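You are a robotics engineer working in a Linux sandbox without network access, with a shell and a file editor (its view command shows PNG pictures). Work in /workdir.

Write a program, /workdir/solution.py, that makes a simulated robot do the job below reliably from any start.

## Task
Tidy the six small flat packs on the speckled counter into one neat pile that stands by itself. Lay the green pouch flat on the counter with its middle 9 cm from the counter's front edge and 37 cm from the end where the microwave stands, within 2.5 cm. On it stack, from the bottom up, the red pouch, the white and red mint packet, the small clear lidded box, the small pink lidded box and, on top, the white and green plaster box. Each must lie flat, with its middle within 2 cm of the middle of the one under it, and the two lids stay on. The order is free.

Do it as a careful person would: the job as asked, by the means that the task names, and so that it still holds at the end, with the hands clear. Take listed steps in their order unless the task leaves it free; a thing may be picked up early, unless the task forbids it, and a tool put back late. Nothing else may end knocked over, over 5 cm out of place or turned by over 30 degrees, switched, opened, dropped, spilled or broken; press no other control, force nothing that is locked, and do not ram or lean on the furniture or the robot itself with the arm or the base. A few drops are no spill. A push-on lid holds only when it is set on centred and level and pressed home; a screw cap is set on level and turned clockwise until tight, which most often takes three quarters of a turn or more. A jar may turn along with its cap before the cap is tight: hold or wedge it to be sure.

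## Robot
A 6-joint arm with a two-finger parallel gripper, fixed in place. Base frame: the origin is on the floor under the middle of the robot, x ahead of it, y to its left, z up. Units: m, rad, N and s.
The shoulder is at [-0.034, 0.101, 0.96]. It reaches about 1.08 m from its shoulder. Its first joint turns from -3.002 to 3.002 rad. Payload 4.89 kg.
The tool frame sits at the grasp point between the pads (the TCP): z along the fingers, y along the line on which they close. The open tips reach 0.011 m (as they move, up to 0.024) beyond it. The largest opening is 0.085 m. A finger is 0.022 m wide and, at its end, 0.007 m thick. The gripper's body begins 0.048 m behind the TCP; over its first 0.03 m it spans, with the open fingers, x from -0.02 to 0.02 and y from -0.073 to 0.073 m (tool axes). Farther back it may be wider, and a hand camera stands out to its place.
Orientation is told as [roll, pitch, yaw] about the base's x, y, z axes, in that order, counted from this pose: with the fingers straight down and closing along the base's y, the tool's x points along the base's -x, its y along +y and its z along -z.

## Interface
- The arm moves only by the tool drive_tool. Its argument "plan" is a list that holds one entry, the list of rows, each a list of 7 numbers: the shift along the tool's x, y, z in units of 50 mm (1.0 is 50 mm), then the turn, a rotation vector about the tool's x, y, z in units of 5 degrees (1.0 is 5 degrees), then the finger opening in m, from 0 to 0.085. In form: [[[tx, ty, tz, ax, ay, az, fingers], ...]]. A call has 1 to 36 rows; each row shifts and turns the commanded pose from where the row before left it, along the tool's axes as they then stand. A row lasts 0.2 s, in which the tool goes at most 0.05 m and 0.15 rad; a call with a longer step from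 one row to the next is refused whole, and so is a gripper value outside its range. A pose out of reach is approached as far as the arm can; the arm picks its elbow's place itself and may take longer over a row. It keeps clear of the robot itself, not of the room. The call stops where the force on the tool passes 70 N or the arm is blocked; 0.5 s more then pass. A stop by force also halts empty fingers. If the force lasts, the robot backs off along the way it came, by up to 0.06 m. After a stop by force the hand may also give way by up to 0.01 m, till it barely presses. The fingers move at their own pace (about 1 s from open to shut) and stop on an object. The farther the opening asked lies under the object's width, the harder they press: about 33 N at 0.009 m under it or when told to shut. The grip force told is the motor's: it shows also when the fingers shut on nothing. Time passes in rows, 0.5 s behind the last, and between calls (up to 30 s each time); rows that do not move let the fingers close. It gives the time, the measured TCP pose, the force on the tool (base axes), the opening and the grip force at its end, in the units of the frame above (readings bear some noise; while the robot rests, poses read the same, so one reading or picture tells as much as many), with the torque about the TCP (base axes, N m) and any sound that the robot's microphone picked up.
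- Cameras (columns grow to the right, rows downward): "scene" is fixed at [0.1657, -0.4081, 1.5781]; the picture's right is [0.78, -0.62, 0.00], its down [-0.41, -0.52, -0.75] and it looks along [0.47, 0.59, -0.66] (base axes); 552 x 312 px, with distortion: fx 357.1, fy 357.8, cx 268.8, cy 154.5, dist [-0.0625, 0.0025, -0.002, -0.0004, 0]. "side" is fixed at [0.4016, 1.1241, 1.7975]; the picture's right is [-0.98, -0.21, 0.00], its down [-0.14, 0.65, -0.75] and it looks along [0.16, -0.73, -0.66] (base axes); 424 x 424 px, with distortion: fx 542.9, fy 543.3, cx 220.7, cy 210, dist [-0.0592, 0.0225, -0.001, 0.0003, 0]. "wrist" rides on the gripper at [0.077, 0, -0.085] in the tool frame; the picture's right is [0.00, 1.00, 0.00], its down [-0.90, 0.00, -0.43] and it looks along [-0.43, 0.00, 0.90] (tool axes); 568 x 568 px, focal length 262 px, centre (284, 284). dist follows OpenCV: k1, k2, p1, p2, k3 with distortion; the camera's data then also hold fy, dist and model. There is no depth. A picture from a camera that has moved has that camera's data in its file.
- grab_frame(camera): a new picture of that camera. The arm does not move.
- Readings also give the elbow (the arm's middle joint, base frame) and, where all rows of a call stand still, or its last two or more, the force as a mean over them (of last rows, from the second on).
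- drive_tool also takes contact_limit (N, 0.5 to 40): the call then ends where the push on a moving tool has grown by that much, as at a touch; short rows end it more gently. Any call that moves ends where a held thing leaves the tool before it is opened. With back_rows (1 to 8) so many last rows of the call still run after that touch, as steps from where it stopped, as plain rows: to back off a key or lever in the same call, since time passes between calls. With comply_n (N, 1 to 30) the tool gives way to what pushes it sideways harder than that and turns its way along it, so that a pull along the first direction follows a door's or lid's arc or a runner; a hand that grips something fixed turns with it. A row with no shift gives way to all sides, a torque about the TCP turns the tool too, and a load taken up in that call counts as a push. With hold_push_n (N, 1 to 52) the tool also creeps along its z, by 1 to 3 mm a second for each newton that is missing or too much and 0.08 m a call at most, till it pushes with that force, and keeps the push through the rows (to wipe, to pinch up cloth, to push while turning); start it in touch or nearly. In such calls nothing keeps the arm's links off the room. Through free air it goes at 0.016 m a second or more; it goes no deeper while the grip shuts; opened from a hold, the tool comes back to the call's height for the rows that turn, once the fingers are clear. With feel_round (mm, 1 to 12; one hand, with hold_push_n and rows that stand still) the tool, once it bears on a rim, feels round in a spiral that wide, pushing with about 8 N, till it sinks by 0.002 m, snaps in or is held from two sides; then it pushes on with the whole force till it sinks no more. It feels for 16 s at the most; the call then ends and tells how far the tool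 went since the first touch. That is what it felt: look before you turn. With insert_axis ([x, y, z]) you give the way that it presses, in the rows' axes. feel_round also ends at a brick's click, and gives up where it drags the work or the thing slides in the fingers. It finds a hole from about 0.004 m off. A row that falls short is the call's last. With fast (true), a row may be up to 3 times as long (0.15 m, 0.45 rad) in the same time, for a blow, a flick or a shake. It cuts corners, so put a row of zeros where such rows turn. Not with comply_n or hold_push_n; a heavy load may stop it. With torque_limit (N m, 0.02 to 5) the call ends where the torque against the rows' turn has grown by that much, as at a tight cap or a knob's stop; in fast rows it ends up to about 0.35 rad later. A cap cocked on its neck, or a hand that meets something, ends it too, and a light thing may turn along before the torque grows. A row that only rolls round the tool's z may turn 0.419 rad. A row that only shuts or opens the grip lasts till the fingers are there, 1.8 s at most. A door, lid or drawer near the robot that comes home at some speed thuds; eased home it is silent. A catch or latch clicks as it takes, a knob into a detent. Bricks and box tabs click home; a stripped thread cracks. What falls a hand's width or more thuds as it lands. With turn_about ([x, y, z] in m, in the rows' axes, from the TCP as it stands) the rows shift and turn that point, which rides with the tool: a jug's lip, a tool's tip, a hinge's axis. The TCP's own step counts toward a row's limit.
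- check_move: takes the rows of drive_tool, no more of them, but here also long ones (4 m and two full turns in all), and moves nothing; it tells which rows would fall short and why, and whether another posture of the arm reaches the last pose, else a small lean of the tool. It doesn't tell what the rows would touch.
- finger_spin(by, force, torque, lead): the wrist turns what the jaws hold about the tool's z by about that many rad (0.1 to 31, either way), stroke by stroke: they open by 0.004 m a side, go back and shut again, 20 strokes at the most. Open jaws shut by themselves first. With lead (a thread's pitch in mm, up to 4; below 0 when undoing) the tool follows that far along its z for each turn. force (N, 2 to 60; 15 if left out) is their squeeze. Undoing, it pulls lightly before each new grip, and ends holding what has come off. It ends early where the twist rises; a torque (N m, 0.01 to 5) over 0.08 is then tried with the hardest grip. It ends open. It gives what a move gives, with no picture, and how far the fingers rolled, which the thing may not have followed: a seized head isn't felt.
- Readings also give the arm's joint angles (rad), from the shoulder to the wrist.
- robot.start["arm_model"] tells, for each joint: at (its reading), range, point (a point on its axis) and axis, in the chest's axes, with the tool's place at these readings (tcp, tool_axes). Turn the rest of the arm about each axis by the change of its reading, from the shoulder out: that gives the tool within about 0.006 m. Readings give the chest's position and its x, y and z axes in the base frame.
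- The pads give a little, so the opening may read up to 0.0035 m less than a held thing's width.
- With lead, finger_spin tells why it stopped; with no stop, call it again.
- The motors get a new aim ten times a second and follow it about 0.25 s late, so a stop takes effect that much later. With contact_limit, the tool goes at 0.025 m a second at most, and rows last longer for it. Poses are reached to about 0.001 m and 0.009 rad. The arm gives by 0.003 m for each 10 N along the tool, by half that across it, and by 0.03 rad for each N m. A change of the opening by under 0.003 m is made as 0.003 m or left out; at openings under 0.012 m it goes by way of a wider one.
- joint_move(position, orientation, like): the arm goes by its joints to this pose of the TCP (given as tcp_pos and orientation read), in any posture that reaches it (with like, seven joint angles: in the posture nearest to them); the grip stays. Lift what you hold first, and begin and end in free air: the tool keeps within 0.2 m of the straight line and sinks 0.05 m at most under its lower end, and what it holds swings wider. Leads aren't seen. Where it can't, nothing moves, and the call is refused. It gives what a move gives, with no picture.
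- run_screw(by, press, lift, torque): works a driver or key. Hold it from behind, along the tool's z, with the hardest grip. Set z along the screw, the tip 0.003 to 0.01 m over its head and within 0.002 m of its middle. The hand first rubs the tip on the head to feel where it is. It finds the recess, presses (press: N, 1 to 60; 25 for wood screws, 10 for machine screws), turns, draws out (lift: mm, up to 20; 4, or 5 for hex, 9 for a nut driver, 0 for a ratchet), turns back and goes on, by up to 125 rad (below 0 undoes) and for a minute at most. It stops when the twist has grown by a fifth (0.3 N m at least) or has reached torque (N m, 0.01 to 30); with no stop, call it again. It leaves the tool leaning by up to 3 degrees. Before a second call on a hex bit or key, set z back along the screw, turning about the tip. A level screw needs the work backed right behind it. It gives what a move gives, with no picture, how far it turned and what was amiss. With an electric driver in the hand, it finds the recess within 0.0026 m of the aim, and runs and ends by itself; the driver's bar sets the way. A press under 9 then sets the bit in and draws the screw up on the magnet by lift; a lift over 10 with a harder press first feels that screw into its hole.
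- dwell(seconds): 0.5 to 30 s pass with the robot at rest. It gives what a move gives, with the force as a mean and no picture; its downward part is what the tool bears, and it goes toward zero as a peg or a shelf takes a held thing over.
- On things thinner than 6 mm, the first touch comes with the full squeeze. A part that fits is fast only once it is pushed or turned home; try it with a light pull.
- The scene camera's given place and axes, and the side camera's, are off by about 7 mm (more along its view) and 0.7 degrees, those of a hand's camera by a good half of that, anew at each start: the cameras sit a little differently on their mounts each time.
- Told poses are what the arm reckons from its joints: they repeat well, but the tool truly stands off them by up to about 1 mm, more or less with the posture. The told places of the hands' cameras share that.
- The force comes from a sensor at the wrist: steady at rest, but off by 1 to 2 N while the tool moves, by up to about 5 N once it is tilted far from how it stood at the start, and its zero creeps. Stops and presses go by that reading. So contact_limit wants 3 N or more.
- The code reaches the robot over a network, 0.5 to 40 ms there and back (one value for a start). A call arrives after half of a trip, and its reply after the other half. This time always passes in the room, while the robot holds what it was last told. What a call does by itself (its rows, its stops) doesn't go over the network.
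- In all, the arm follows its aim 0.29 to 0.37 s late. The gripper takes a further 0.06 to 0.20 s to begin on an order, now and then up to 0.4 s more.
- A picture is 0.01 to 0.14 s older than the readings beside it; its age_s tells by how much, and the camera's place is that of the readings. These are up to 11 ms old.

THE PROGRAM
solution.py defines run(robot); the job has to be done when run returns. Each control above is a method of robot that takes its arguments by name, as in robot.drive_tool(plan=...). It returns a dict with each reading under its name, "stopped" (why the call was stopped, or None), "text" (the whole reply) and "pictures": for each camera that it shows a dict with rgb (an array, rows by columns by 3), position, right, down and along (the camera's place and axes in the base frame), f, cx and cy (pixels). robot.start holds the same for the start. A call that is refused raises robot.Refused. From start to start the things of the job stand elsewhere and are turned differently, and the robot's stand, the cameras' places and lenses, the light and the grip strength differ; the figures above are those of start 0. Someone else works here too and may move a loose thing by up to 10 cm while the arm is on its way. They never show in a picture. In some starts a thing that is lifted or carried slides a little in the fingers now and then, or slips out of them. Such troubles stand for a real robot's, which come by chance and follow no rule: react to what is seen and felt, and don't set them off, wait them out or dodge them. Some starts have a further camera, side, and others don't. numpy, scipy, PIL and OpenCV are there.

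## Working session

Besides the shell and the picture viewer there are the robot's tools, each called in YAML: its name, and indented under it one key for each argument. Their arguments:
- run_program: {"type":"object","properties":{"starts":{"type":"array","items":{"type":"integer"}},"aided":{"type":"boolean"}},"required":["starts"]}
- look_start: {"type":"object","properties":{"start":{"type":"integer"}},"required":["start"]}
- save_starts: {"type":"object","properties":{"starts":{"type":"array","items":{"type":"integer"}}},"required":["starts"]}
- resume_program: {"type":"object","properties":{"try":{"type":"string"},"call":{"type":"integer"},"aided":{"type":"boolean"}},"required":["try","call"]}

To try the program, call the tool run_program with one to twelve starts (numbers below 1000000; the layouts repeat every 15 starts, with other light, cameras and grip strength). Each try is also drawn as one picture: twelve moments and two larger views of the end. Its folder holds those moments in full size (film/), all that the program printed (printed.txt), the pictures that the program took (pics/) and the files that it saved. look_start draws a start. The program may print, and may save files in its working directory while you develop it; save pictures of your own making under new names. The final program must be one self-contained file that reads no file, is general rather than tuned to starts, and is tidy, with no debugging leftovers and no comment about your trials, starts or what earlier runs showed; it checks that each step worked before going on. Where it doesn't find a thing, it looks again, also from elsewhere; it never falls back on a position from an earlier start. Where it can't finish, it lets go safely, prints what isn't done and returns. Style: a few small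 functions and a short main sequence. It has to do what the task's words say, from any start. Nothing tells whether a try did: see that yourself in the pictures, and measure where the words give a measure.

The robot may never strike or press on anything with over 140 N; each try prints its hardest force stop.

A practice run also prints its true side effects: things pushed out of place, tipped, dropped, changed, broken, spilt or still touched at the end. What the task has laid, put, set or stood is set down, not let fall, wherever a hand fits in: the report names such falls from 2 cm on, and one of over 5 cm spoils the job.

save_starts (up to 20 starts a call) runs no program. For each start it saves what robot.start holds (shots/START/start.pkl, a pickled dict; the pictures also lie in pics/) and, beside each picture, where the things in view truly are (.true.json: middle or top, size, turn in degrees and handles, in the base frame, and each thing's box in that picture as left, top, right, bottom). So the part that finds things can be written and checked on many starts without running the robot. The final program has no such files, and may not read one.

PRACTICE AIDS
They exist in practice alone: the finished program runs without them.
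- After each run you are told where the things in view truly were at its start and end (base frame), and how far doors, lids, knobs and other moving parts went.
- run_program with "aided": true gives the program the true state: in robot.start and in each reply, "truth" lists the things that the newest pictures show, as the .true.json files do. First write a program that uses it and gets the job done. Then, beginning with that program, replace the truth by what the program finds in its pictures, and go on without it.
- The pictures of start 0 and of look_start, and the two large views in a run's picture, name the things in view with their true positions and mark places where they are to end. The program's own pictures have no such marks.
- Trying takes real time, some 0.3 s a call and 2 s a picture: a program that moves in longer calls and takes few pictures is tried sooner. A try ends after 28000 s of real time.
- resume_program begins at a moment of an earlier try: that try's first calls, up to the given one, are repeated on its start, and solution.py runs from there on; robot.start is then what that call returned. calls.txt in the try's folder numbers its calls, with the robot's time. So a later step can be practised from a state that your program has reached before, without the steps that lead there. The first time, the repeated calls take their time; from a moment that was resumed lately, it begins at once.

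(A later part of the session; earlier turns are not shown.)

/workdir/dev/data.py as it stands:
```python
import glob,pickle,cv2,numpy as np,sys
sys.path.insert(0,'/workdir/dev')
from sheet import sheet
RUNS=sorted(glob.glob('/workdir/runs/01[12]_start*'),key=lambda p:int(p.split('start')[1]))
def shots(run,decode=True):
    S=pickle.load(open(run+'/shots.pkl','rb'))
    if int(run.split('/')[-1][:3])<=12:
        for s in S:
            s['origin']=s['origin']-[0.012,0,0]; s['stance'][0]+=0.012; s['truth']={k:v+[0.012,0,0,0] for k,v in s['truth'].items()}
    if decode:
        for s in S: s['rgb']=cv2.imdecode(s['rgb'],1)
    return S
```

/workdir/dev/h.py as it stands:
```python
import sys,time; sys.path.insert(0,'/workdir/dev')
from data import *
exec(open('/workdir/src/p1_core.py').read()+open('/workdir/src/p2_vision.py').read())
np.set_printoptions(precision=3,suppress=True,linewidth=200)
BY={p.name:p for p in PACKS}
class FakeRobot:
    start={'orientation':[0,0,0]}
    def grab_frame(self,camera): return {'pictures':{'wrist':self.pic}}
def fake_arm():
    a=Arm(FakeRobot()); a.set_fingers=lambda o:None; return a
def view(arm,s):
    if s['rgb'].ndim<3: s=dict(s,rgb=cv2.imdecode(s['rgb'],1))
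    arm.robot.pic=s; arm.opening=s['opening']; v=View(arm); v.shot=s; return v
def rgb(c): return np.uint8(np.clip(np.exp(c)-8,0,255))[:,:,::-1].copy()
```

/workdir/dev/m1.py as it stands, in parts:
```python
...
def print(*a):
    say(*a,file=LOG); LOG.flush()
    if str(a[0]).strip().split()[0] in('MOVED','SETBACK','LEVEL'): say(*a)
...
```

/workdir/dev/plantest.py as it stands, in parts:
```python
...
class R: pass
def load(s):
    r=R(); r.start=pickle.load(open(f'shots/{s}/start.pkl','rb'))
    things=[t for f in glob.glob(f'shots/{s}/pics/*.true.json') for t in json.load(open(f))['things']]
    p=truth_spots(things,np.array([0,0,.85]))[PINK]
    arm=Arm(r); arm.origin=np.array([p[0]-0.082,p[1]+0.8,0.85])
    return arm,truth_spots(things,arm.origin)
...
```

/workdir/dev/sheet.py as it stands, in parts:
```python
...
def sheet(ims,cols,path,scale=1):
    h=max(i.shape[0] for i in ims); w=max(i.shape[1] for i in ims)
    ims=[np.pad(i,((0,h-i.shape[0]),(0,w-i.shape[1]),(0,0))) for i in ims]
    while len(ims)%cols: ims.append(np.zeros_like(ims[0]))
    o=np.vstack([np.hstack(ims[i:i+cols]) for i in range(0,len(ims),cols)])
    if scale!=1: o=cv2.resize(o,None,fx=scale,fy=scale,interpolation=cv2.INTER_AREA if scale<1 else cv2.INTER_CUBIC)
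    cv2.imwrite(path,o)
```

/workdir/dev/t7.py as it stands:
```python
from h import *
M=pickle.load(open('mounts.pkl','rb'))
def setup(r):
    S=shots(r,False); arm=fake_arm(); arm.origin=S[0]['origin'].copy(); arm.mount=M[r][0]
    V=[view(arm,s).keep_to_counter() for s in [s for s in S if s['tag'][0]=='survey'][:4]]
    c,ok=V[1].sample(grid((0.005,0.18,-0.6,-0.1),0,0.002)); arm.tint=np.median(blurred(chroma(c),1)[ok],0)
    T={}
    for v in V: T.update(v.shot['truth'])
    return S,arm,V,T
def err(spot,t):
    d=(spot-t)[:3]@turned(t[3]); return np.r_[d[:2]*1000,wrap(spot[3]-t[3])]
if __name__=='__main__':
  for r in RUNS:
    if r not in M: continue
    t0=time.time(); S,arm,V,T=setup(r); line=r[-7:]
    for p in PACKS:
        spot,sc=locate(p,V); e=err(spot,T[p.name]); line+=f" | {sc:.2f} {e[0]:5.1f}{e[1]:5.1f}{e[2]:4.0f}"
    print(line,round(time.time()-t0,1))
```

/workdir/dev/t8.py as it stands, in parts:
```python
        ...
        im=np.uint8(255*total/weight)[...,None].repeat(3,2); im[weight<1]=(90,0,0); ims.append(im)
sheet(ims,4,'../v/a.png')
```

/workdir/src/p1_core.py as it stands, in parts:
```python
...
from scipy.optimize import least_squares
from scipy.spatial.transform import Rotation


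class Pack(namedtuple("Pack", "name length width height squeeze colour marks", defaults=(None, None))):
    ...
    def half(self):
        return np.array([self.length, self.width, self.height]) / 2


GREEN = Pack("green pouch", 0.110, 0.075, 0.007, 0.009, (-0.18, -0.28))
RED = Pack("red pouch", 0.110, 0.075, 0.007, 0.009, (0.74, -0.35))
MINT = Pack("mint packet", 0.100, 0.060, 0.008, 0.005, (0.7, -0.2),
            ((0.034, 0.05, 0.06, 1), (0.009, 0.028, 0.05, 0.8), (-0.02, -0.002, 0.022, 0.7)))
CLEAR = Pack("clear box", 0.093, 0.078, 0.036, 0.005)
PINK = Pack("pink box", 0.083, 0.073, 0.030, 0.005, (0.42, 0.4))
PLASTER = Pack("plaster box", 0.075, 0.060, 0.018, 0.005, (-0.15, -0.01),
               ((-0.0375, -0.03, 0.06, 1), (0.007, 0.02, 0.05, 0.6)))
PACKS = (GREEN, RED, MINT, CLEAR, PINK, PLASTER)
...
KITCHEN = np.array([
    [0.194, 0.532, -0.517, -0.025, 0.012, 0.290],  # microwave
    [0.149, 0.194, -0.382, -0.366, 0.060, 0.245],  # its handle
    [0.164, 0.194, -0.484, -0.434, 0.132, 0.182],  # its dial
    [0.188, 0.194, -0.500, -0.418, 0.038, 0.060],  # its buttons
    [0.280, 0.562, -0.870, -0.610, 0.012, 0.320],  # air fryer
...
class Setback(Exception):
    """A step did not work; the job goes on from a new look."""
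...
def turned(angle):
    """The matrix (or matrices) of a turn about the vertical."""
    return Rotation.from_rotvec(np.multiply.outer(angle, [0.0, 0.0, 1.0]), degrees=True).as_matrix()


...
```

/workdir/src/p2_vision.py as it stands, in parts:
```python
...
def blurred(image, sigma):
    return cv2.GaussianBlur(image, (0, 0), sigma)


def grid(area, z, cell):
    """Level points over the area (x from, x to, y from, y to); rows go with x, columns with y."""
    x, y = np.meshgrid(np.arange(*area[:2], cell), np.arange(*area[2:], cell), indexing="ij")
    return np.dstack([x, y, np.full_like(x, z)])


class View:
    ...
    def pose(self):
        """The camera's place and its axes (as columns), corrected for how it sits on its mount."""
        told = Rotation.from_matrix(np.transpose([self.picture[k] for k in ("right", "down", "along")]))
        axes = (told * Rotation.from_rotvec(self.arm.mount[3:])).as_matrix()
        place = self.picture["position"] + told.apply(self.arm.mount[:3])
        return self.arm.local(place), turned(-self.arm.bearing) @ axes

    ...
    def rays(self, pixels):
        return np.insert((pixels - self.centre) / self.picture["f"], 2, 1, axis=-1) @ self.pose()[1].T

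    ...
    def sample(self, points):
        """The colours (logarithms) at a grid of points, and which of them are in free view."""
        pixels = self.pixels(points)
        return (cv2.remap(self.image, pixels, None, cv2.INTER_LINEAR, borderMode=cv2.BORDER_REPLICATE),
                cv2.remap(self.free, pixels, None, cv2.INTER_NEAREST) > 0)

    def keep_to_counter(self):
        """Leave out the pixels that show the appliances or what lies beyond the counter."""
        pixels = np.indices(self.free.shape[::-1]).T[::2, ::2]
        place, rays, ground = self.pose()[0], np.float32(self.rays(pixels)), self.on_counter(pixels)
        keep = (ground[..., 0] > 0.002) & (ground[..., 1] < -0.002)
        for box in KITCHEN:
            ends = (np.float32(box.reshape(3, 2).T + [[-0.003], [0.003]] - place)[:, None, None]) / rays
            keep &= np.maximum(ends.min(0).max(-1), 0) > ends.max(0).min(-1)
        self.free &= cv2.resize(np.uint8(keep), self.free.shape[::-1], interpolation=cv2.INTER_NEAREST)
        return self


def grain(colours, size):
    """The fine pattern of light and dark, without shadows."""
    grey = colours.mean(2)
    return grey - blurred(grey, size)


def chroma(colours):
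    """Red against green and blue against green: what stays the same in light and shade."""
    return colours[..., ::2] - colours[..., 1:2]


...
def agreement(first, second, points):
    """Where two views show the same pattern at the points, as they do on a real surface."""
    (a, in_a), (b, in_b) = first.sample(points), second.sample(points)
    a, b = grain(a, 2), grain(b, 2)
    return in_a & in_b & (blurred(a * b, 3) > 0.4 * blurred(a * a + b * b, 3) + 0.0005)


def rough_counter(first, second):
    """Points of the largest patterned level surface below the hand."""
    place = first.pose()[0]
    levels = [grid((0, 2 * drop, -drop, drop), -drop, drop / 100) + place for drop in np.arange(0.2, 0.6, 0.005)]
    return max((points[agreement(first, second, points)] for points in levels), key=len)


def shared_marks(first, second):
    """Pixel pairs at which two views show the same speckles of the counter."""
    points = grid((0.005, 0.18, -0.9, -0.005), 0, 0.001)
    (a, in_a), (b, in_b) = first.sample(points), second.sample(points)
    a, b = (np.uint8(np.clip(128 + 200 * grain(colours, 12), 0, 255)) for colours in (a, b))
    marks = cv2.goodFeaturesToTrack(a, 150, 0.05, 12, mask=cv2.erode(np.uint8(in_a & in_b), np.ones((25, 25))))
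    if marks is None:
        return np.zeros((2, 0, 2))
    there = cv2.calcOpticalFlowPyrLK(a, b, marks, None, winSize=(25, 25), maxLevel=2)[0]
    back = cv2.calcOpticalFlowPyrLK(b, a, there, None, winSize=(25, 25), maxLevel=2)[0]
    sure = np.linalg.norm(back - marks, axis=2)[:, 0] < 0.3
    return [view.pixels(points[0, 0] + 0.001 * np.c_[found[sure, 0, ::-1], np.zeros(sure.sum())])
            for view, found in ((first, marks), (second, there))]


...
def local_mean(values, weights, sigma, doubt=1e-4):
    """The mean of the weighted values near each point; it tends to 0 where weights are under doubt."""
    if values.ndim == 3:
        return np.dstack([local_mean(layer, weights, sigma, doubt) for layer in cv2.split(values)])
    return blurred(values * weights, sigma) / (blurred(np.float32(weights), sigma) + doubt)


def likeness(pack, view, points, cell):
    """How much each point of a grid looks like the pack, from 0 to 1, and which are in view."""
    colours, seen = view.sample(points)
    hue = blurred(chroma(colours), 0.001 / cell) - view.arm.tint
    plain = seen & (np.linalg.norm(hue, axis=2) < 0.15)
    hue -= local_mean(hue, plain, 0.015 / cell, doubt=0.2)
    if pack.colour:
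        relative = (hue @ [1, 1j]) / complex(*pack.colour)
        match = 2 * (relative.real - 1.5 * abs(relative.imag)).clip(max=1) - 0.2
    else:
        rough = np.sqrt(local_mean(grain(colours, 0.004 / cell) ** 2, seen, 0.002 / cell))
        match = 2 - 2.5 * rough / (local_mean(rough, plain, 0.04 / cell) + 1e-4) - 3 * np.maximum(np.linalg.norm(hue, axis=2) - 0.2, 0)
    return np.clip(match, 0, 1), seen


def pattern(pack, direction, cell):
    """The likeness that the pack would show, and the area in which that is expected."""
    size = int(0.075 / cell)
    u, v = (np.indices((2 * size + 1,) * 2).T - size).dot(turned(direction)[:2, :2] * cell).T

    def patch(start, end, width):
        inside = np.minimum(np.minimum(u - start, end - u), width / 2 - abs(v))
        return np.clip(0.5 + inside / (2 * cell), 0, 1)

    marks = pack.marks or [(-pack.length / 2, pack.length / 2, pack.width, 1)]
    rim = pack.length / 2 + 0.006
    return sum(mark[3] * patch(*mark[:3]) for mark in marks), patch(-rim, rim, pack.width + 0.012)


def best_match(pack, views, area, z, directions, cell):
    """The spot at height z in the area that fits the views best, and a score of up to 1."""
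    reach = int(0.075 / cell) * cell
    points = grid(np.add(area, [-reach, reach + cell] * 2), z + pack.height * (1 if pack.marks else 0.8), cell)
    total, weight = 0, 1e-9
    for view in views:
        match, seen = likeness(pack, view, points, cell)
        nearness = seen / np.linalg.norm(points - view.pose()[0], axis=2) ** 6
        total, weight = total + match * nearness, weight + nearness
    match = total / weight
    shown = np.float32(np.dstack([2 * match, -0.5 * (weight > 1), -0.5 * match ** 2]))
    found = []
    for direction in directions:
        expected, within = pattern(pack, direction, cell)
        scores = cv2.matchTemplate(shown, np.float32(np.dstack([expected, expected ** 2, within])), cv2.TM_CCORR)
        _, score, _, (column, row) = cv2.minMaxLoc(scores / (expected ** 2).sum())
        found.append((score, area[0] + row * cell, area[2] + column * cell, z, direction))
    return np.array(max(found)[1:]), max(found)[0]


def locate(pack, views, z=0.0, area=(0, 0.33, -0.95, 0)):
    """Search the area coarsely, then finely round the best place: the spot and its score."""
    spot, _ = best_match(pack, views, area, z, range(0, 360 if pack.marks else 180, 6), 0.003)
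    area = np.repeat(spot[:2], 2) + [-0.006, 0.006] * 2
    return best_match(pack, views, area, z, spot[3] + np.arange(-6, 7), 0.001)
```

View /workdir/v/a.png

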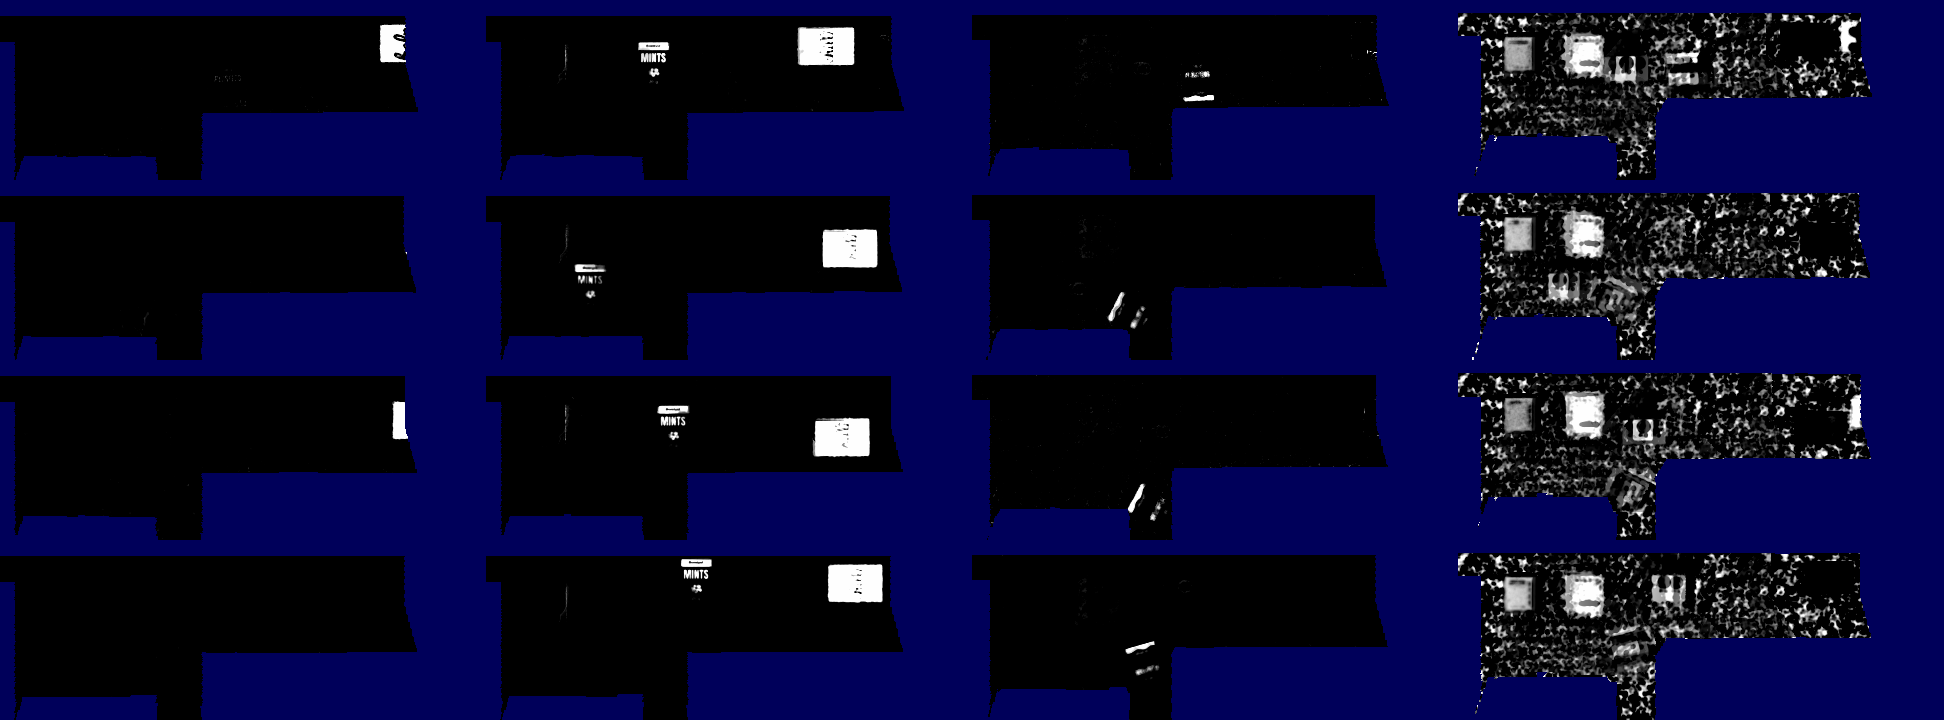

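```bash
cd /workdir && python - <<'E'
s=open('src/p2_vision.py').read()
s=s.replace("""            keep &= np.maximum(ends.min(0).max(-1), 0) > ends.max(0).min(-1)
""","""            enters, leaves = ends.min(0).max(-1), ends.max(0).min(-1)
            keep &= (enters > leaves) | (leaves < 0) | (place[2] + enters * rays[..., 2] < 0)
""")
s=s.replace(" - 3 * np.maximum(np.linalg.norm(hue, axis=2) - 0.2, 0)"," - 10 * np.maximum(np.linalg.norm(hue, axis=2) - 0.2, 0)")
s=s.replace("""    rim = pack.length / 2 + 0.006
    return sum(mark[3] * patch(*mark[:3]) for mark in marks), patch(-rim, rim, pack.width + 0.012)""","""    length, width = 2 * pack.half[:2] + (0 if pack.marks else 0.012)
    return sum(mark[3] * patch(*mark[:3]) for mark in marks), patch(-length / 2, length / 2, width)""")
s=s.replace("def best_match(pack, views, area, z, directions, cell):","def best_match(pack, views, others, area, z, directions, cell):")
s=s.replace("""    match = total / weight
""","""    match = total / weight
    for other, spot in others.items():
        if other != pack and spot[2] + other.height > z + 0.001:
            match[(abs((points - spot[:3]) @ turned(spot[3]))[..., :2] < other.half[:2] + 0.002).all(2)] = 0
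""")
s=s.replace("def locate(pack, views, z=0.0","def locate(pack, views, others, z=0.0").replace("best_match(pack, views, area","best_match(pack, views, others, area")
open('src/p2_vision.py','w').write(s)
s=open('dev/t7.py').read()
s=s.replace("""    for p in PACKS:
        spot,sc=locate(p,V);""","""    found={}
    for p in (GREEN,RED,PINK,MINT,PLASTER,CLEAR):
        spot,sc=locate(p,V,found); found[p]=spot;""")
s=s.replace("print(line,","line+=' || '+' '.join(f'{locate(p,V,{**found,p._replace(name=1):found[p]})[1]:.2f}' for p in found); print(line,")
open('dev/t7.py','w').write(s)
E
cd dev && python t7.py
```

```text
_start0 | 0.77  -0.0 -1.0   0 | 0.93  -0.0  0.0   0 | 0.97   4.0 -1.0   0 | 0.87   1.0  0.0   1 | 0.87   0.7 -0.7   0 | 0.67   2.0  1.0  -2 || 0.00 0.00 0.00 0.00 0.00 0.03 5.4
_start2 | 0.74  -0.0 -1.0   0 | 0.85  -1.0 -1.0   0 | 0.98   2.0 -1.0   0 | 0.80  -1.0  0.0  -1 | 0.92  -1.0  0.1   1 | 0.63   2.0  1.0   1 || 0.00 0.00 0.00 0.00 0.00 0.01 5.7
_start3 | 0.79  -0.0  0.0   0 | 0.83  -1.0  0.0   0 | 0.98   4.0 -1.0   0 | 0.81   1.0  1.0   1 | 0.86  -0.0  0.0   1 | 0.63   1.0  1.0  -2 || 0.00 0.00 0.00 0.00 0.01 0.02 5.7
_start4 | 0.68  -0.0 -0.0   0 | 0.87  -1.0 -0.0   0 | 0.98   2.0  0.0   0 | 0.74   1.0  1.0   1 | 0.86  -0.0  0.0   1 | 0.65   2.0  3.0  -4 || 0.00 0.00 0.00 0.00 0.00 0.02 5.6
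_start5 | 0.76   1.0 -1.0   0 | 0.90  -0.0 -1.0   1 | 0.98   2.0  0.0   0 | 0.37  -0.0 -1.0  -1 | 0.77  -0.0  2.2   1 | 0.66   1.0  1.0   1 || 0.00 0.00 0.00 0.00 0.00 0.01 5.9
_start6 | 0.77   1.0  0.0   0 | 0.90  -0.0  0.0   0 | 0.77   5.0  0.0   0 | 0.71   1.0  0.0  -1 | 0.43  20.7 -4.8  -2 | 0.68   1.0  1.0  -2 || 0.00 0.00 0.00 0.01 0.00 0.08 5.8
_start8 | 0.63   1.0 -1.0   0 | 0.82  -0.0  0.0   0 | 0.98   3.0 -2.0   0 | 0.95   0.0 -1.0  -1 | 0.59  22.6  4.4   2 | 0.68   3.0  1.0  -2 || 0.00 0.00 0.00 0.00 0.00 0.03 5.6
_start9 | 0.74   1.0 -1.0   0 | 0.87  -0.0  0.0   1 | 0.98   2.0 -1.0   0 | 0.87   0.0  0.0   1 | 0.94   0.0 -0.0   1 | 0.64   0.0  1.0  -2 || 0.00 0.00 0.00 0.00 0.00 0.01 5.9
start10 | 0.72   1.0 -2.0   0 | 0.89  -1.0 -1.0   0 | 0.99   2.0 -1.0   0 | 0.74  -0.0  0.0   1 | 0.77   0.4  1.4   1 | 0.73   0.0  2.0  -1 || 0.00 0.00 0.00 0.01 0.00 0.02 5.8
start11 | 0.71   1.0 -2.0   0 | 0.91  -0.0 -1.0   0 | 0.98   1.0  0.0   0 | 0.73   0.0  1.0   1 | 0.78  -0.7  1.2   1 | 0.65   0.0  2.0  -2 || 0.00 0.00 0.00 0.00 0.00 0.01 6.0
start12 | 0.60   1.0 -2.0  -1 | 0.88  -1.0  0.0   0 | 0.98   3.0  0.0   0 | 0.61   1.0  1.0   1 | 0.94   0.6 -0.8   2 | 0.66   2.0  2.0  -2 || 0.00 0.00 0.00 0.00 0.01 0.03 5.9
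start13 | 0.72  -0.0 -1.0   0 | 0.86  -0.0 -1.0   0 | 0.97   4.0 -1.0   0 | 0.83   1.0  0.0   1 | 0.92  -0.0  0.0   1 | 0.65   2.0  1.0  -2 || 0.00 0.00 0.00 0.00 0.00 0.01 6.1
start14 | 0.74  -0.0 -2.0   0 | 0.92  -1.0 -1.0   0 | 0.97   2.0  0.0   0 | 0.75   0.0  1.0   1 | 1.00  -1.4  0.3   1 | 0.66   1.0  1.0  -2 || 0.00 0.00 0.00 0.00 0.00 0.01 6.0
start16 | 0.81  -1.0 -1.0   0 | 0.92  -2.0  0.0   0 | 0.98   3.0  0.0   0 | 0.61   1.0  1.0  -1 | 0.77   0.1  2.2   2 | 0.64   2.0  3.0  -2 || 0.00 0.00 0.00 0.00 0.02 0.01 5.9
```

```bash
cd /workdir && sed -i 's/(0.007, 0.02, 0.05, 0.6)/(0.007, 0.02, 0.05, 0.8)/' src/p1_core.py && cd dev && cat > t9.py <<'E'
from t7 import *
kind=sys.argv[1]; res={p:[] for p in PACKS}
for r in RUNS:
    if r not in M: continue
    S,arm,V,T=setup(r); T={BY[k]:v for k,v in T.items()}
    if kind=='hover':
        spot,sc=locate(PLASTER,V,T); print(r[-7:],round(sc,2),err(spot,T[PLASTER]))
    for s in S:
        for k,v in s['truth'].items(): T[BY[k]]=v
        if s['tag'][0]!=kind: continue
        p=BY[s['tag'][1]]; t=T[p]; v=view(arm,s).keep_to_counter()
        spot,sc=locate(p,[v],T,t[2],np.repeat(t[:2],2)+[-0.11,0.11]*2); res[p].append(np.r_[sc,err(spot,t),s['stance'][4]])
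for p,L in res.items():
    L=np.array(L); print(p.name,len(L),'mean',L.mean(0),'sd',L.std(0),'min',L.min(0),'max',L.max(0))
    if p is CLEAR: print(L[:,:4].T.round(2))
    else:
        for l in L:
            if l[0]<0.5 or abs(l[1:4]).max()>2.5: print('     ',l)
E
python t9.py hover & python t9.py placed > /tmp/placed.txt; wait; cat /tmp/placed.txt
```

```text
_start0 0.73 [ 0.707 -0.707  0.   ]
_start2 0.77 [-0.999  0.052  1.   ]
_start3 0.72 [-0.  0.  1.]
_start4 0.69 [-0.  0.  1.]
_start5 0.62 [-0.017  2.236  1.   ]
_start6 0.44 [-0.  0.  0.]
_start8 0.6 [0.982 0.191 0.   ]
_start9 0.81 [ 0. -0.  1.]
start10 0.59 [0.413 1.352 1.   ]
start11 0.61 [-0.686  1.237  1.   ]
start12 0.83 [ 0.602 -0.799  1.   ]
start13 0.8 [-0.  0.  1.]
start14 0.88 [-1.383  0.294  1.   ]
start16 0.6 [0.061 2.235 2.   ]
green pouch 22 mean [ 0.658 -0.455  0.409  0.136  6.591] sd [0.036 0.656 1.114 0.343 3.499] min [ 0.575 -2.    -2.     0.     5.   ] max [ 0.705  1.     2.     1.    20.   ]
red pouch 24 mean [ 0.781 -0.889  0.522  0.083  6.667] sd [0.026 0.763 0.925 0.4   3.436] min [ 0.738 -2.    -1.    -1.     5.   ] max [ 0.846  1.     2.     1.    20.   ]
mint packet 19 mean [0.788 0.211 0.632 0.579 7.895] sd [0.094 0.614 0.666 0.815 6.138] min [ 0.604 -1.    -0.    -1.     5.   ] max [ 0.99  1.    2.    1.   30.  ]
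clear box 14 mean [0.607 0.929 1.357 3.714 5.   ] sd [0.041 1.437 1.172 3.692 0.   ] min [ 0.567 -1.    -1.    -2.     5.   ] max [0.734 3.    3.    9.    5.   ]
[[ 0.61  0.61  0.57  0.61  0.57  0.57  0.64  0.63  0.73  0.59  0.6   0.59  0.58  0.59]
 [ 1.   -1.    1.    1.    2.    0.    3.    0.    0.   -1.    2.    3.   -1.    3.  ]
 [ 2.    0.    1.    2.    2.    1.    2.    0.   -1.    3.    2.    2.    0.    3.  ]
 [ 6.   -1.   -2.    6.    7.    1.    6.    1.    1.    6.    7.    7.   -2.    9.  ]]
pink box 14 mean [ 0.985  2.429 -0.143  0.     5.   ] sd [0.004 1.116 0.515 0.    0.   ] min [ 0.98  1.   -1.    0.    5.  ] max [0.996 5.    1.    0.    5.   ]
      [ 0.98  4.   -1.    0.    5.  ]
      [0.98 3.   1.   0.   5.  ]
      [0.982 5.    0.    0.    5.   ]
      [ 0.98  3.   -1.    0.    5.  ]
      [ 0.982  3.    -1.     0.     5.   ]
      [0.986 3.    0.    0.    5.   ]
plaster box 24 mean [ 0.838  2.753  0.421  0.833 15.417] sd [ 0.211 13.231  0.745  0.624 12.903] min [ 0.333 -1.329 -0.982 -1.     5.   ] max [ 1.048 66.119  2.234  2.    55.   ]
      [ 0.441 66.119  0.54   1.    20.   ]
      [ 0.333  0.413  1.352  2.    40.   ]
green pouch 14 mean [ 0.698 -0.143  0.214  0.     5.   ] sd [0.021 0.742 0.41  0.    0.   ] min [ 0.631 -1.     0.     0.     5.   ] max [0.718 1.    1.    0.    5.   ]
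red pouch 14 mean [ 0.79   0.357  0.857 -0.143  5.   ] sd [0.015 0.718 0.742 0.35  0.   ] min [ 0.763 -1.     0.    -1.     5.   ] max [0.814 1.    2.    0.    5.   ]
mint packet 14 mean [0.857 0.143 0.214 0.857 5.714] sd [0.054 0.639 0.674 0.515 2.575] min [ 0.776 -1.    -1.    -1.     5.   ] max [ 0.98  1.    2.    1.   15.  ]
clear box 14 mean [ 0.576  0.071  0.929 -1.714  5.   ] sd [0.044 0.799 0.703 1.385 0.   ] min [ 0.51 -1.    0.   -5.    5.  ] max [0.677 1.    2.    1.    5.   ]
[[ 0.58  0.65  0.52  0.58  0.54  0.56  0.59  0.58  0.68  0.56  0.6   0.53  0.51  0.58]
 [ 0.   -1.    1.   -0.   -0.   -1.    1.   -0.    1.   -1.    1.    1.   -1.   -0.  ]
 [ 1.    1.    2.    1.    0.    1.    0.    0.    0.    2.    1.    1.    2.    1.  ]
 [-2.   -1.   -2.   -2.   -2.   -2.   -2.   -2.   -5.    1.   -2.   -2.    1.   -2.  ]]
pink box 14 mean [ 0.923 -2.357 -0.214  0.     5.   ] sd [0.009 0.718 0.558 0.    0.   ] min [ 0.906 -3.    -1.     0.     5.   ] max [ 0.936 -1.     1.     0.     5.   ]
      [ 0.916 -3.    -1.     0.     5.   ]
      [ 0.929 -3.    -1.     0.     5.   ]
      [ 0.906 -3.     0.     0.     5.   ]
      [ 0.926 -3.     0.     0.     5.   ]
      [ 0.927 -3.     0.     0.     5.   ]
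      [ 0.922 -3.     0.     0.     5.   ]
      [ 0.932 -3.     1.     0.     5.   ]
plaster box 14 mean [ 0.602  3.857  0.357  1.071 10.   ] sd [0.284 8.492 3.351 3.195 8.238] min [ 0.012 -1.    -5.    -2.     5.   ] max [ 0.98 26.    8.   12.   25.  ]
      [ 0.485  1.     0.    -1.     5.   ]
      [ 0.012 26.    -5.    12.    25.   ]
      [ 0.432 23.    -5.    -2.     5.   ]
      [ 0.353 -1.     6.     1.    25.   ]
      [ 0.33  2.    8.   -1.   25.  ]
```

```bash
cd /workdir/dev && cat > t10.py <<'E'
from t7 import *
ims=[];P=[]
for r in RUNS:
    if r not in M: continue
    S=shots(r,False); arm=fake_arm(); arm.origin=S[0]['origin'].copy(); arm.mount=M[r][0]
    s=[s for s in S if s['tag']==('hover','clear box')][-1]; t=s['truth']['clear box']; v=view(arm,s)
    c,ok=v.sample(t[:3]+grid((-0.07,0.07,-0.06,0.06),0.035,0.0005)); h=chroma(c)@np.float32([-1,1]); h=blurred(h,2); h-=np.median(h)
    if len(ims)<21:
        ims+=[rgb(c-c.mean()+4.8),np.uint8(np.clip(128+h*900,0,255))[...,None].repeat(3,2),np.uint8(np.clip(abs(grain(c,10))*700,0,255))[...,None].repeat(3,2)]
sheet(ims[:18],6,'../v/a.png',1.2)
E
python t10.py
```

```text
(no output)
```

View /workdir/v/a.png

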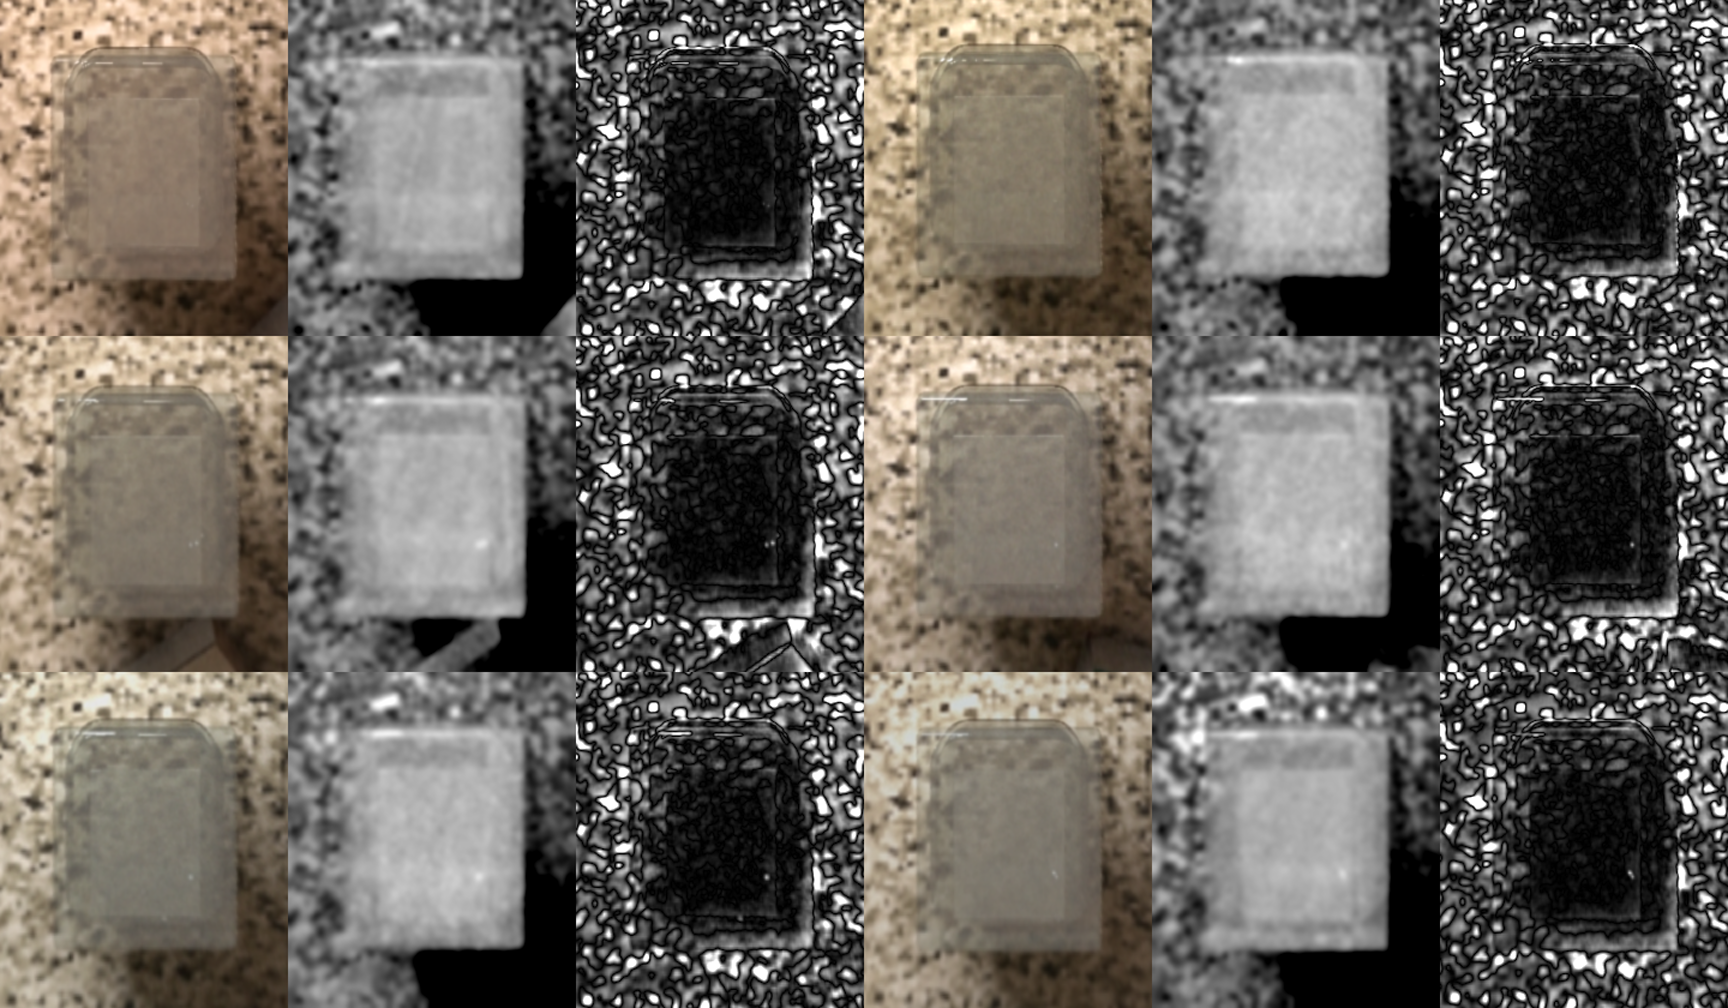

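```bash
cd /workdir && python - <<'E'
s=open('src/p2_vision.py').read()
a=s.index('    def keep_to_counter'); b=s.index('def grain')
s=s[:a]+'''    def unhindered(self, points, z):
        """Whether the sight lines through the points come down to level z over the counter."""
        place = self.pose()[0]
        lines = np.float32((points - place) * (z - place[2]) / (points[..., 2:] - place[2])).T + 1e-9
        free = (place[0] + lines[0] > 0.002) & (place[1] + lines[1] < -0.002)
        for box in KITCHEN:
            walls = np.float32(box.reshape(3, 2).T + [[-0.003], [0.003]] - place)[..., None, None] / lines
            free &= np.maximum(walls.min(0).max(0), 0) > np.minimum(walls.max(0).min(0), 1)
        return free.T


'''+s[b:]
s=s.replace("def likeness(pack, view, points, cell):","def likeness(pack, view, points, z, cell):").replace("likeness(pack, view, points, cell)","likeness(pack, view, points, z, cell)")
s=s.replace('''    colours, seen = view.sample(points)
    hue = blurred''','''    colours, seen = view.sample(points)
    seen &= view.unhindered(points, z)
    hue = blurred''')
a=s.index("        match = 2 - 2.5"); b=s.index("    return np.clip(match")
s=s[:a]+'''        smooth = (2 - 2.5 * rough / (local_mean(rough, plain, 0.04 / cell) + 1e-4)).clip(0, 1)
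        blue = hue[..., 1] - hue[..., 0]
        match = K[0] + K[1] * smooth + K[2] * (blue - blurred(blue, K[3] / cell)) - 10 * np.maximum(np.linalg.norm(hue, axis=2) - 0.2, 0)
'''+s[b:]
s=s.replace("(1 if pack.marks else 0.8)","(1 if pack.marks else 0.9)")
s+="\nK=[0,1,0,0.004]\n"
open('src/p2_vision.py','w').write(s)
for f in('t7','t9'):
    s=open(f'dev/{f}.py').read().replace('.keep_to_counter()',''); open(f'dev/{f}.py','w').write(s)
E
cd dev && cat > t11.py <<'E'
from t7 import *
import h
D=[]
for r in RUNS:
    if r not in M: continue
    S,arm,V,T=setup(r); T={BY[k]:v for k,v in T.items()}
    D.append(('survey',V[2:],dict(T)))
    for s in S:
        for k,v in s['truth'].items(): T[BY[k]]=v
        if s['tag'][1:]==('clear box',) and s['tag'][0] in('hover','placed'): D.append((s['tag'][0],[view(arm,s)],dict(T)))
    for _,vs,_ in D:
        for v in vs: v.shot=None
for k in eval(sys.argv[1]):
    h.K[:]=k; R={}
    for kind,vs,T in D:
        t=T[CLEAR]; spot,sc=locate(CLEAR,vs,T,t[2],np.repeat(t[:2],2)+[-0.03,0.03]*2)
        R.setdefault(kind,[]).append(np.r_[sc,err(spot,t)])
    print(k,*[f'\n   {kind} mean{np.mean(L,0).round(2)} sd{np.std(L,0).round(2)} max{abs(np.array(L)).max(0).round(1)}' for kind,L in R.items()])
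E
python t11.py "[[0,1,0,.004],[0.1,0.8,8,.004],[0.2,0.6,15,.004]]" & python t11.py "[[0.3,0.4,15,.004],[0.2,0.6,10,.008],[0.5,0,15,.004]]" >/tmp/o; wait; cat /tmp/o
```

```text
[0, 1, 0, 0.004] 
   survey mean[ 0.65 -0.79  1.07 -1.07] sd[0.03 1.01 0.7  1.16] max[0.7 3.  2.  2. ] 
   hover mean[ 0.56 -1.57  2.5   5.86] sd[0.04 1.29 1.12 2.45] max[0.7 4.  4.  9. ] 
   placed mean[ 0.57 -0.93  1.07 -0.36] sd[0.04 0.88 0.7  2.02] max[0.7 2.  2.  5. ]
[0.1, 0.8, 8, 0.004] 
   survey mean[ 0.65 -0.21  0.57 -0.71] sd[0.02 0.67 0.49 0.7 ] max[0.7 1.  1.  1. ] 
   hover mean[ 0.6   1.43  0.71 -0.71] sd[0.04 0.98 0.45 0.7 ] max[0.7 3.  1.  1. ] 
   placed mean[ 0.61 -2.29  0.21  0.14] sd[0.04 1.44 0.56 0.99] max[0.7 6.  1.  1. ]
[0.2, 0.6, 15, 0.004] 
   survey mean[0.62 0.07 0.43 0.  ] sd[0.02 0.7  0.49 0.38] max[0.7 1.  1.  1. ] 
   hover mean[ 0.61  1.57  0.5  -0.64] sd[0.04 0.82 0.5  0.48] max[0.7 3.  1.  1. ] 
   placed mean[ 0.6  -1.14  0.21  0.29] sd[0.03 0.74 0.56 0.59] max[0.7 2.  1.  1. ]
[0.3, 0.4, 15, 0.004] 
   survey mean[0.56 0.07 0.43 0.07] sd[0.02 0.7  0.49 0.46] max[0.6 1.  1.  1. ] 
   hover mean[ 0.56  1.64  0.29 -0.21] sd[0.03 0.89 0.45 0.56] max[0.7 3.  1.  1. ] 
   placed mean[ 0.56 -0.93  0.07  0.21] sd[0.02 0.8  0.59 0.56] max[0.6 2.  1.  1. ]
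[0.2, 0.6, 10, 0.008] 
   survey mean[ 0.66 -0.29  0.5   0.14] sd[0.02 0.59 0.5  0.52] max[0.7 1.  1.  1. ] 
   hover mean[ 0.65  1.5   0.43 -0.21] sd[0.04 0.91 0.49 0.94] max[0.8 3.  1.  1. ] 
   placed mean[ 0.66 -1.    0.    0.07] sd[0.03 0.65 0.53 0.59] max[0.8 2.  1.  1. ]
[0.5, 0, 15, 0.004] 
   survey mean[0.42 0.14 0.36 0.29] sd[0.01 0.74 0.48 0.59] max[0.4 1.  1.  1. ] 
   hover mean[ 0.44  1.71  0.21 -0.07] sd[0.01 0.8  0.41 0.26] max[0.5 3.  1.  1. ] 
   placed mean[ 0.44 -6.21  0.    0.36] sd[0.01 9.54 0.53 0.48] max[ 0.5 22.   1.   1. ]
```

```bash
cd /workdir && python - <<'E'
s=open('src/p2_vision.py').read()
s=s.replace("K[0] + K[1] * smooth + K[2] * (blue - blurred(blue, K[3] / cell)) - 10 * np.maximum(np.linalg.norm(hue, axis=2) - 0.2, 0)","0.2 + 0.6 * smooth + 12 * (blue - blurred(blue, 0.006 / cell)) - 10 * np.maximum(vivid - 0.2, 0)")
s=s.replace("\nK=[0,1,0,0.004]\n","")
s=s.replace("""    plain = seen & (np.linalg.norm(hue, axis=2) < 0.15)
""","""    vivid = np.linalg.norm(hue, axis=2)
    plain = seen & (vivid < 0.15)
""")
a=s.index('def rough_counter'); b=s.index('def shared_marks')
s=s[:a]+'''def find_level(arm, first, second):
    """Put the origin on the largest patterned level surface ahead of the hand, and note its tint."""
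    place = first.pose()[0]
    levels = [grid((0, 2 * drop, -drop, drop), -drop, drop / 100) + place for drop in np.arange(0.2, 0.6, 0.005)]
    points = max((points[agreement(first, second, points)] for points in levels), key=len)
    if len(points) < 2000:
        raise Setback("the counter is not in view")
    arm.tint = np.median(chroma(first.sample(points[None])[0])[0], axis=0)
    arm.origin = arm.origin + turned(arm.bearing) @ [np.percentile(points[:, 0], 25), place[1], points[0, 2]]


def speckled(view, points):
    """Which points of a millimetre grid show the counter's stone, and which are in view."""
    colours, seen = view.sample(points)
    plain = np.linalg.norm(blurred(chroma(colours), 1) - view.arm.tint, axis=2) < 0.17
    mottled = cv2.cornerMinEigenVal(colours.mean(2), 21) > 3e-5
    return cv2.morphologyEx(np.uint8(seen & plain & mottled), cv2.MORPH_OPEN, np.ones((13, 13))) > 0, seen


def find_edges(arm, views):
    """Put the frame on the counter's front edge, and on its end if the first view shows that."""
    front, end = [], None
    for view in reversed(views):
        points = grid((-0.25, 0.25, -0.5, 0.5), 0, 0.001) + [0, view.pose()[0][1], 0]
        stone, seen = speckled(view, points)
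        columns = np.flatnonzero(stone.sum(0) > 25)
        if len(columns) < 150:
            raise Setback("the counter is not in view")
        rows = stone.argmax(0)[columns]
        front += list(points[rows, columns][::5])
        beyond = seen[int(np.median(rows)), columns[-1] + 30:].any()
        end = points[0, columns[-1], 1] + 0.003 if beyond else None  # the rounded rim hides the last bit
    slope, x = siegelslopes(*np.transpose(front)[:2])
    y = views[0].pose()[0][1] if end is None else end
    arm.origin = arm.origin + turned(arm.bearing) @ [x + slope * y, y, 0]
    arm.bearing -= np.degrees(np.arctan(slope))
    return end is not None


'''+s[b:]
open('src/p2_vision.py','w').write(s)
s=open('src/p1_core.py').read()
s=s.replace("from scipy.spatial.transform import Rotation\n","from scipy.spatial.transform import Rotation\nfrom scipy.stats import siegelslopes\n")
open('src/p1_core.py','w').write(s)
E
cd dev && cat > t12.py <<'E'
from h import *
M=pickle.load(open('mounts.pkl','rb')); ims=[]
for r in RUNS:
    S=shots(r,False); arm=fake_arm(); o=S[0]['origin']
    st=lambda e:f"{'E' if e else '-'}{((arm.origin-o)*1000).round()}{arm.bearing:5.1f}"
    a,b=view(arm,S[0]),view(arm,S[1]); find_level(arm,a,b); line=f'{r[-7:]} {arm.tint.round(2)} '+st(0)
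    line+=' | '+st(find_edges(arm,[b]))
    v=b; stone,seen=speckled(v,grid((-0.2,0.25,-0.5,0.5),0,0.001)+[0,v.pose()[0][1],0]); ims.append(np.uint8(np.dstack([stone*255,seen*100,stone*255]))[::3,::3])
    for s in [s for s in S[:12] if s['tag'][0]=='walk']:
        v=view(arm,s); line+=' | '+st(find_edges(arm,[v]))
    stone,seen=speckled(v,grid((-0.2,0.25,-0.5,0.5),0,0.001)+[0,v.pose()[0][1],0]); ims.append(np.uint8(np.dstack([stone*255,seen*100,stone*255]))[::3,::3])
    if r in M:
        arm.mount,arm.origin[2]=M[r]
        v=view(arm,[s for s in S if s['tag'][0]=='corner'][0]); line+=' || '+st(find_edges(arm,[v]))
        stone,seen=speckled(v,grid((-0.2,0.25,-0.5,0.5),0,0.001)+[0,v.pose()[0][1],0]); ims.append(np.uint8(np.dstack([stone*255,seen*100,stone*255]))[::3,::3])
    import re; print(re.sub(r'\.(?=[ \]])','',re.sub(r' +',' ',line)))
sheet(ims,6,'../v/a.png')
E
python t12.py
```

```text
_start0 [ 0.18 -0.19] -[ 14 -135 2] 0.0 | -[-21 -85 2] 1.2 | -[-11 -85 2] 1.2 || -[ 0 -150 0] 0.3
_start2 [ 0.12 -0.2 ] -[ 35 -853 0] 0.0 | -[ -14 -804 0] -0.2 | -[ 2 -804 0] -0.2 | -[ 2 -554 0] -0.2 | -[ 2 -304 0] -0.7 | -[ -8 -54 0] 2.0 || -[ 1 -149 0] -0.3
_start3 [ 0.12 -0.16] -[ 18 -184 3] 0.0 | -[ -24 -135 3] 0.0 | -[ -4 -135 3] 0.0 || -[ 1 -150 1] 0.0
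_start4 [ 0.11 -0.14] -[ 58 -653 1] 0.0 | -[ -7 -603 1] 0.0 | -[ -48 -603 1]-15.4 | -[ -4 -354 1] -1.1 | -[ -2 -104 1] 0.0 || -[ 1 -149 0] 0.0
_start5 [ 0.07 -0.14] -[ 46 -633 -1] 0.0 | -[ -11 -583 -1] 0.0 | -[ -46 -583 -1]-10.0 | -[ -1 -333 -1] -0.7 | -[-16 -84 -1] 0.1 || -[ 1 -154 -1] -0.3
_start6 [ 0.1 -0.14] -[ 1 -161 4] 0.0 | -[ -25 -111 4] 0.0 | -[ -2 -111 4] 0.0 || -[ 1 -149 -0] -0.2
_start7 [ 0.11 -0.18] -[ 60 -545 1] 0.0 | -[ -1 -494 1] -0.4 | -[ 7 -494 1] -0.4 | -[ 5 -244 1] -1.4
_start8 [ 0.12 -0.18] -[ 32 -877 2] 0.0 | -[ -15 -826 2] 0.0 | -[ -46 -826 2]-11.1 | -[ -57 -566 2]-15.3 | -[ -2 -327 2] -1.3 | -[ -4 -76 2] 0.7 || -[ 1 -154 1] -0.2
_start9 [ 0.11 -0.13] -[ 28 -894 3] 0.0 | -[ -15 -845 3] 0.0 | -[ -3 -845 3] -0.2 | -[ -3 -595 3] -0.2 | -[ -2 -344 3] -0.2 | -[ -2 -95 3] -0.2 || -[ 1 -150 0] -0.0
start10 [ 0.11 -0.17] -[ 75 -460 1] 0.0 | -[ -2 -410 1] 0.0 | -[ -5 -410 1] 0.0 | -[ -6 -160 1] 0.0 || -[ 1 -150 -1] 0.0
start11 [ 0.11 -0.16] -[ 30 -397 5] 0.0 | E[-17 56 5] 0.2 | -[ 0 -347 5] -0.6 | -[ 2 -98 5] -0.2 || -[ 0 -152 -0] 0.0
start12 [ 0.12 -0.18] -[ 64 -692 2] 0.0 | -[ -2 -641 2] -0.4 | -[ -62 -642 2]-16.0 | -[ -2 -391 2] -1.3 | E[ 7 159 2] -1.3 || -[ 0 -148 -0] -0.9
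start13 [ 0.13 -0.2 ] -[ 45 -788 1] 0.0 | -[ -5 -738 1] -1.8 | -[ -60 -735 1]-13.2 | -[ -42 -478 1]-12.3 | -[ 2 -239 1] -2.0 | -[-10 13 1] 2.1 || -[ 1 -148 -0] -1.4
start14 [ 0.09 -0.16] -[ 58 -633 4] 0.0 | -[ -21 -584 4] -4.0 | -[ -31 -582 4] -6.5 | -[ -3 -333 4] -1.6 | -[-16 -83 4] -1.4 || -[ -1 -151 -1] -1.4
start16 [ 0.15 -0.19] -[ 48 -431 -7] 0.0 | -[ -7 -381 -7] -0.3 | -[ 5 -381 -7] -0.3 | -[ 2 -131 -7] 0.4 || -[ 1 -148 -1] -0.1
```

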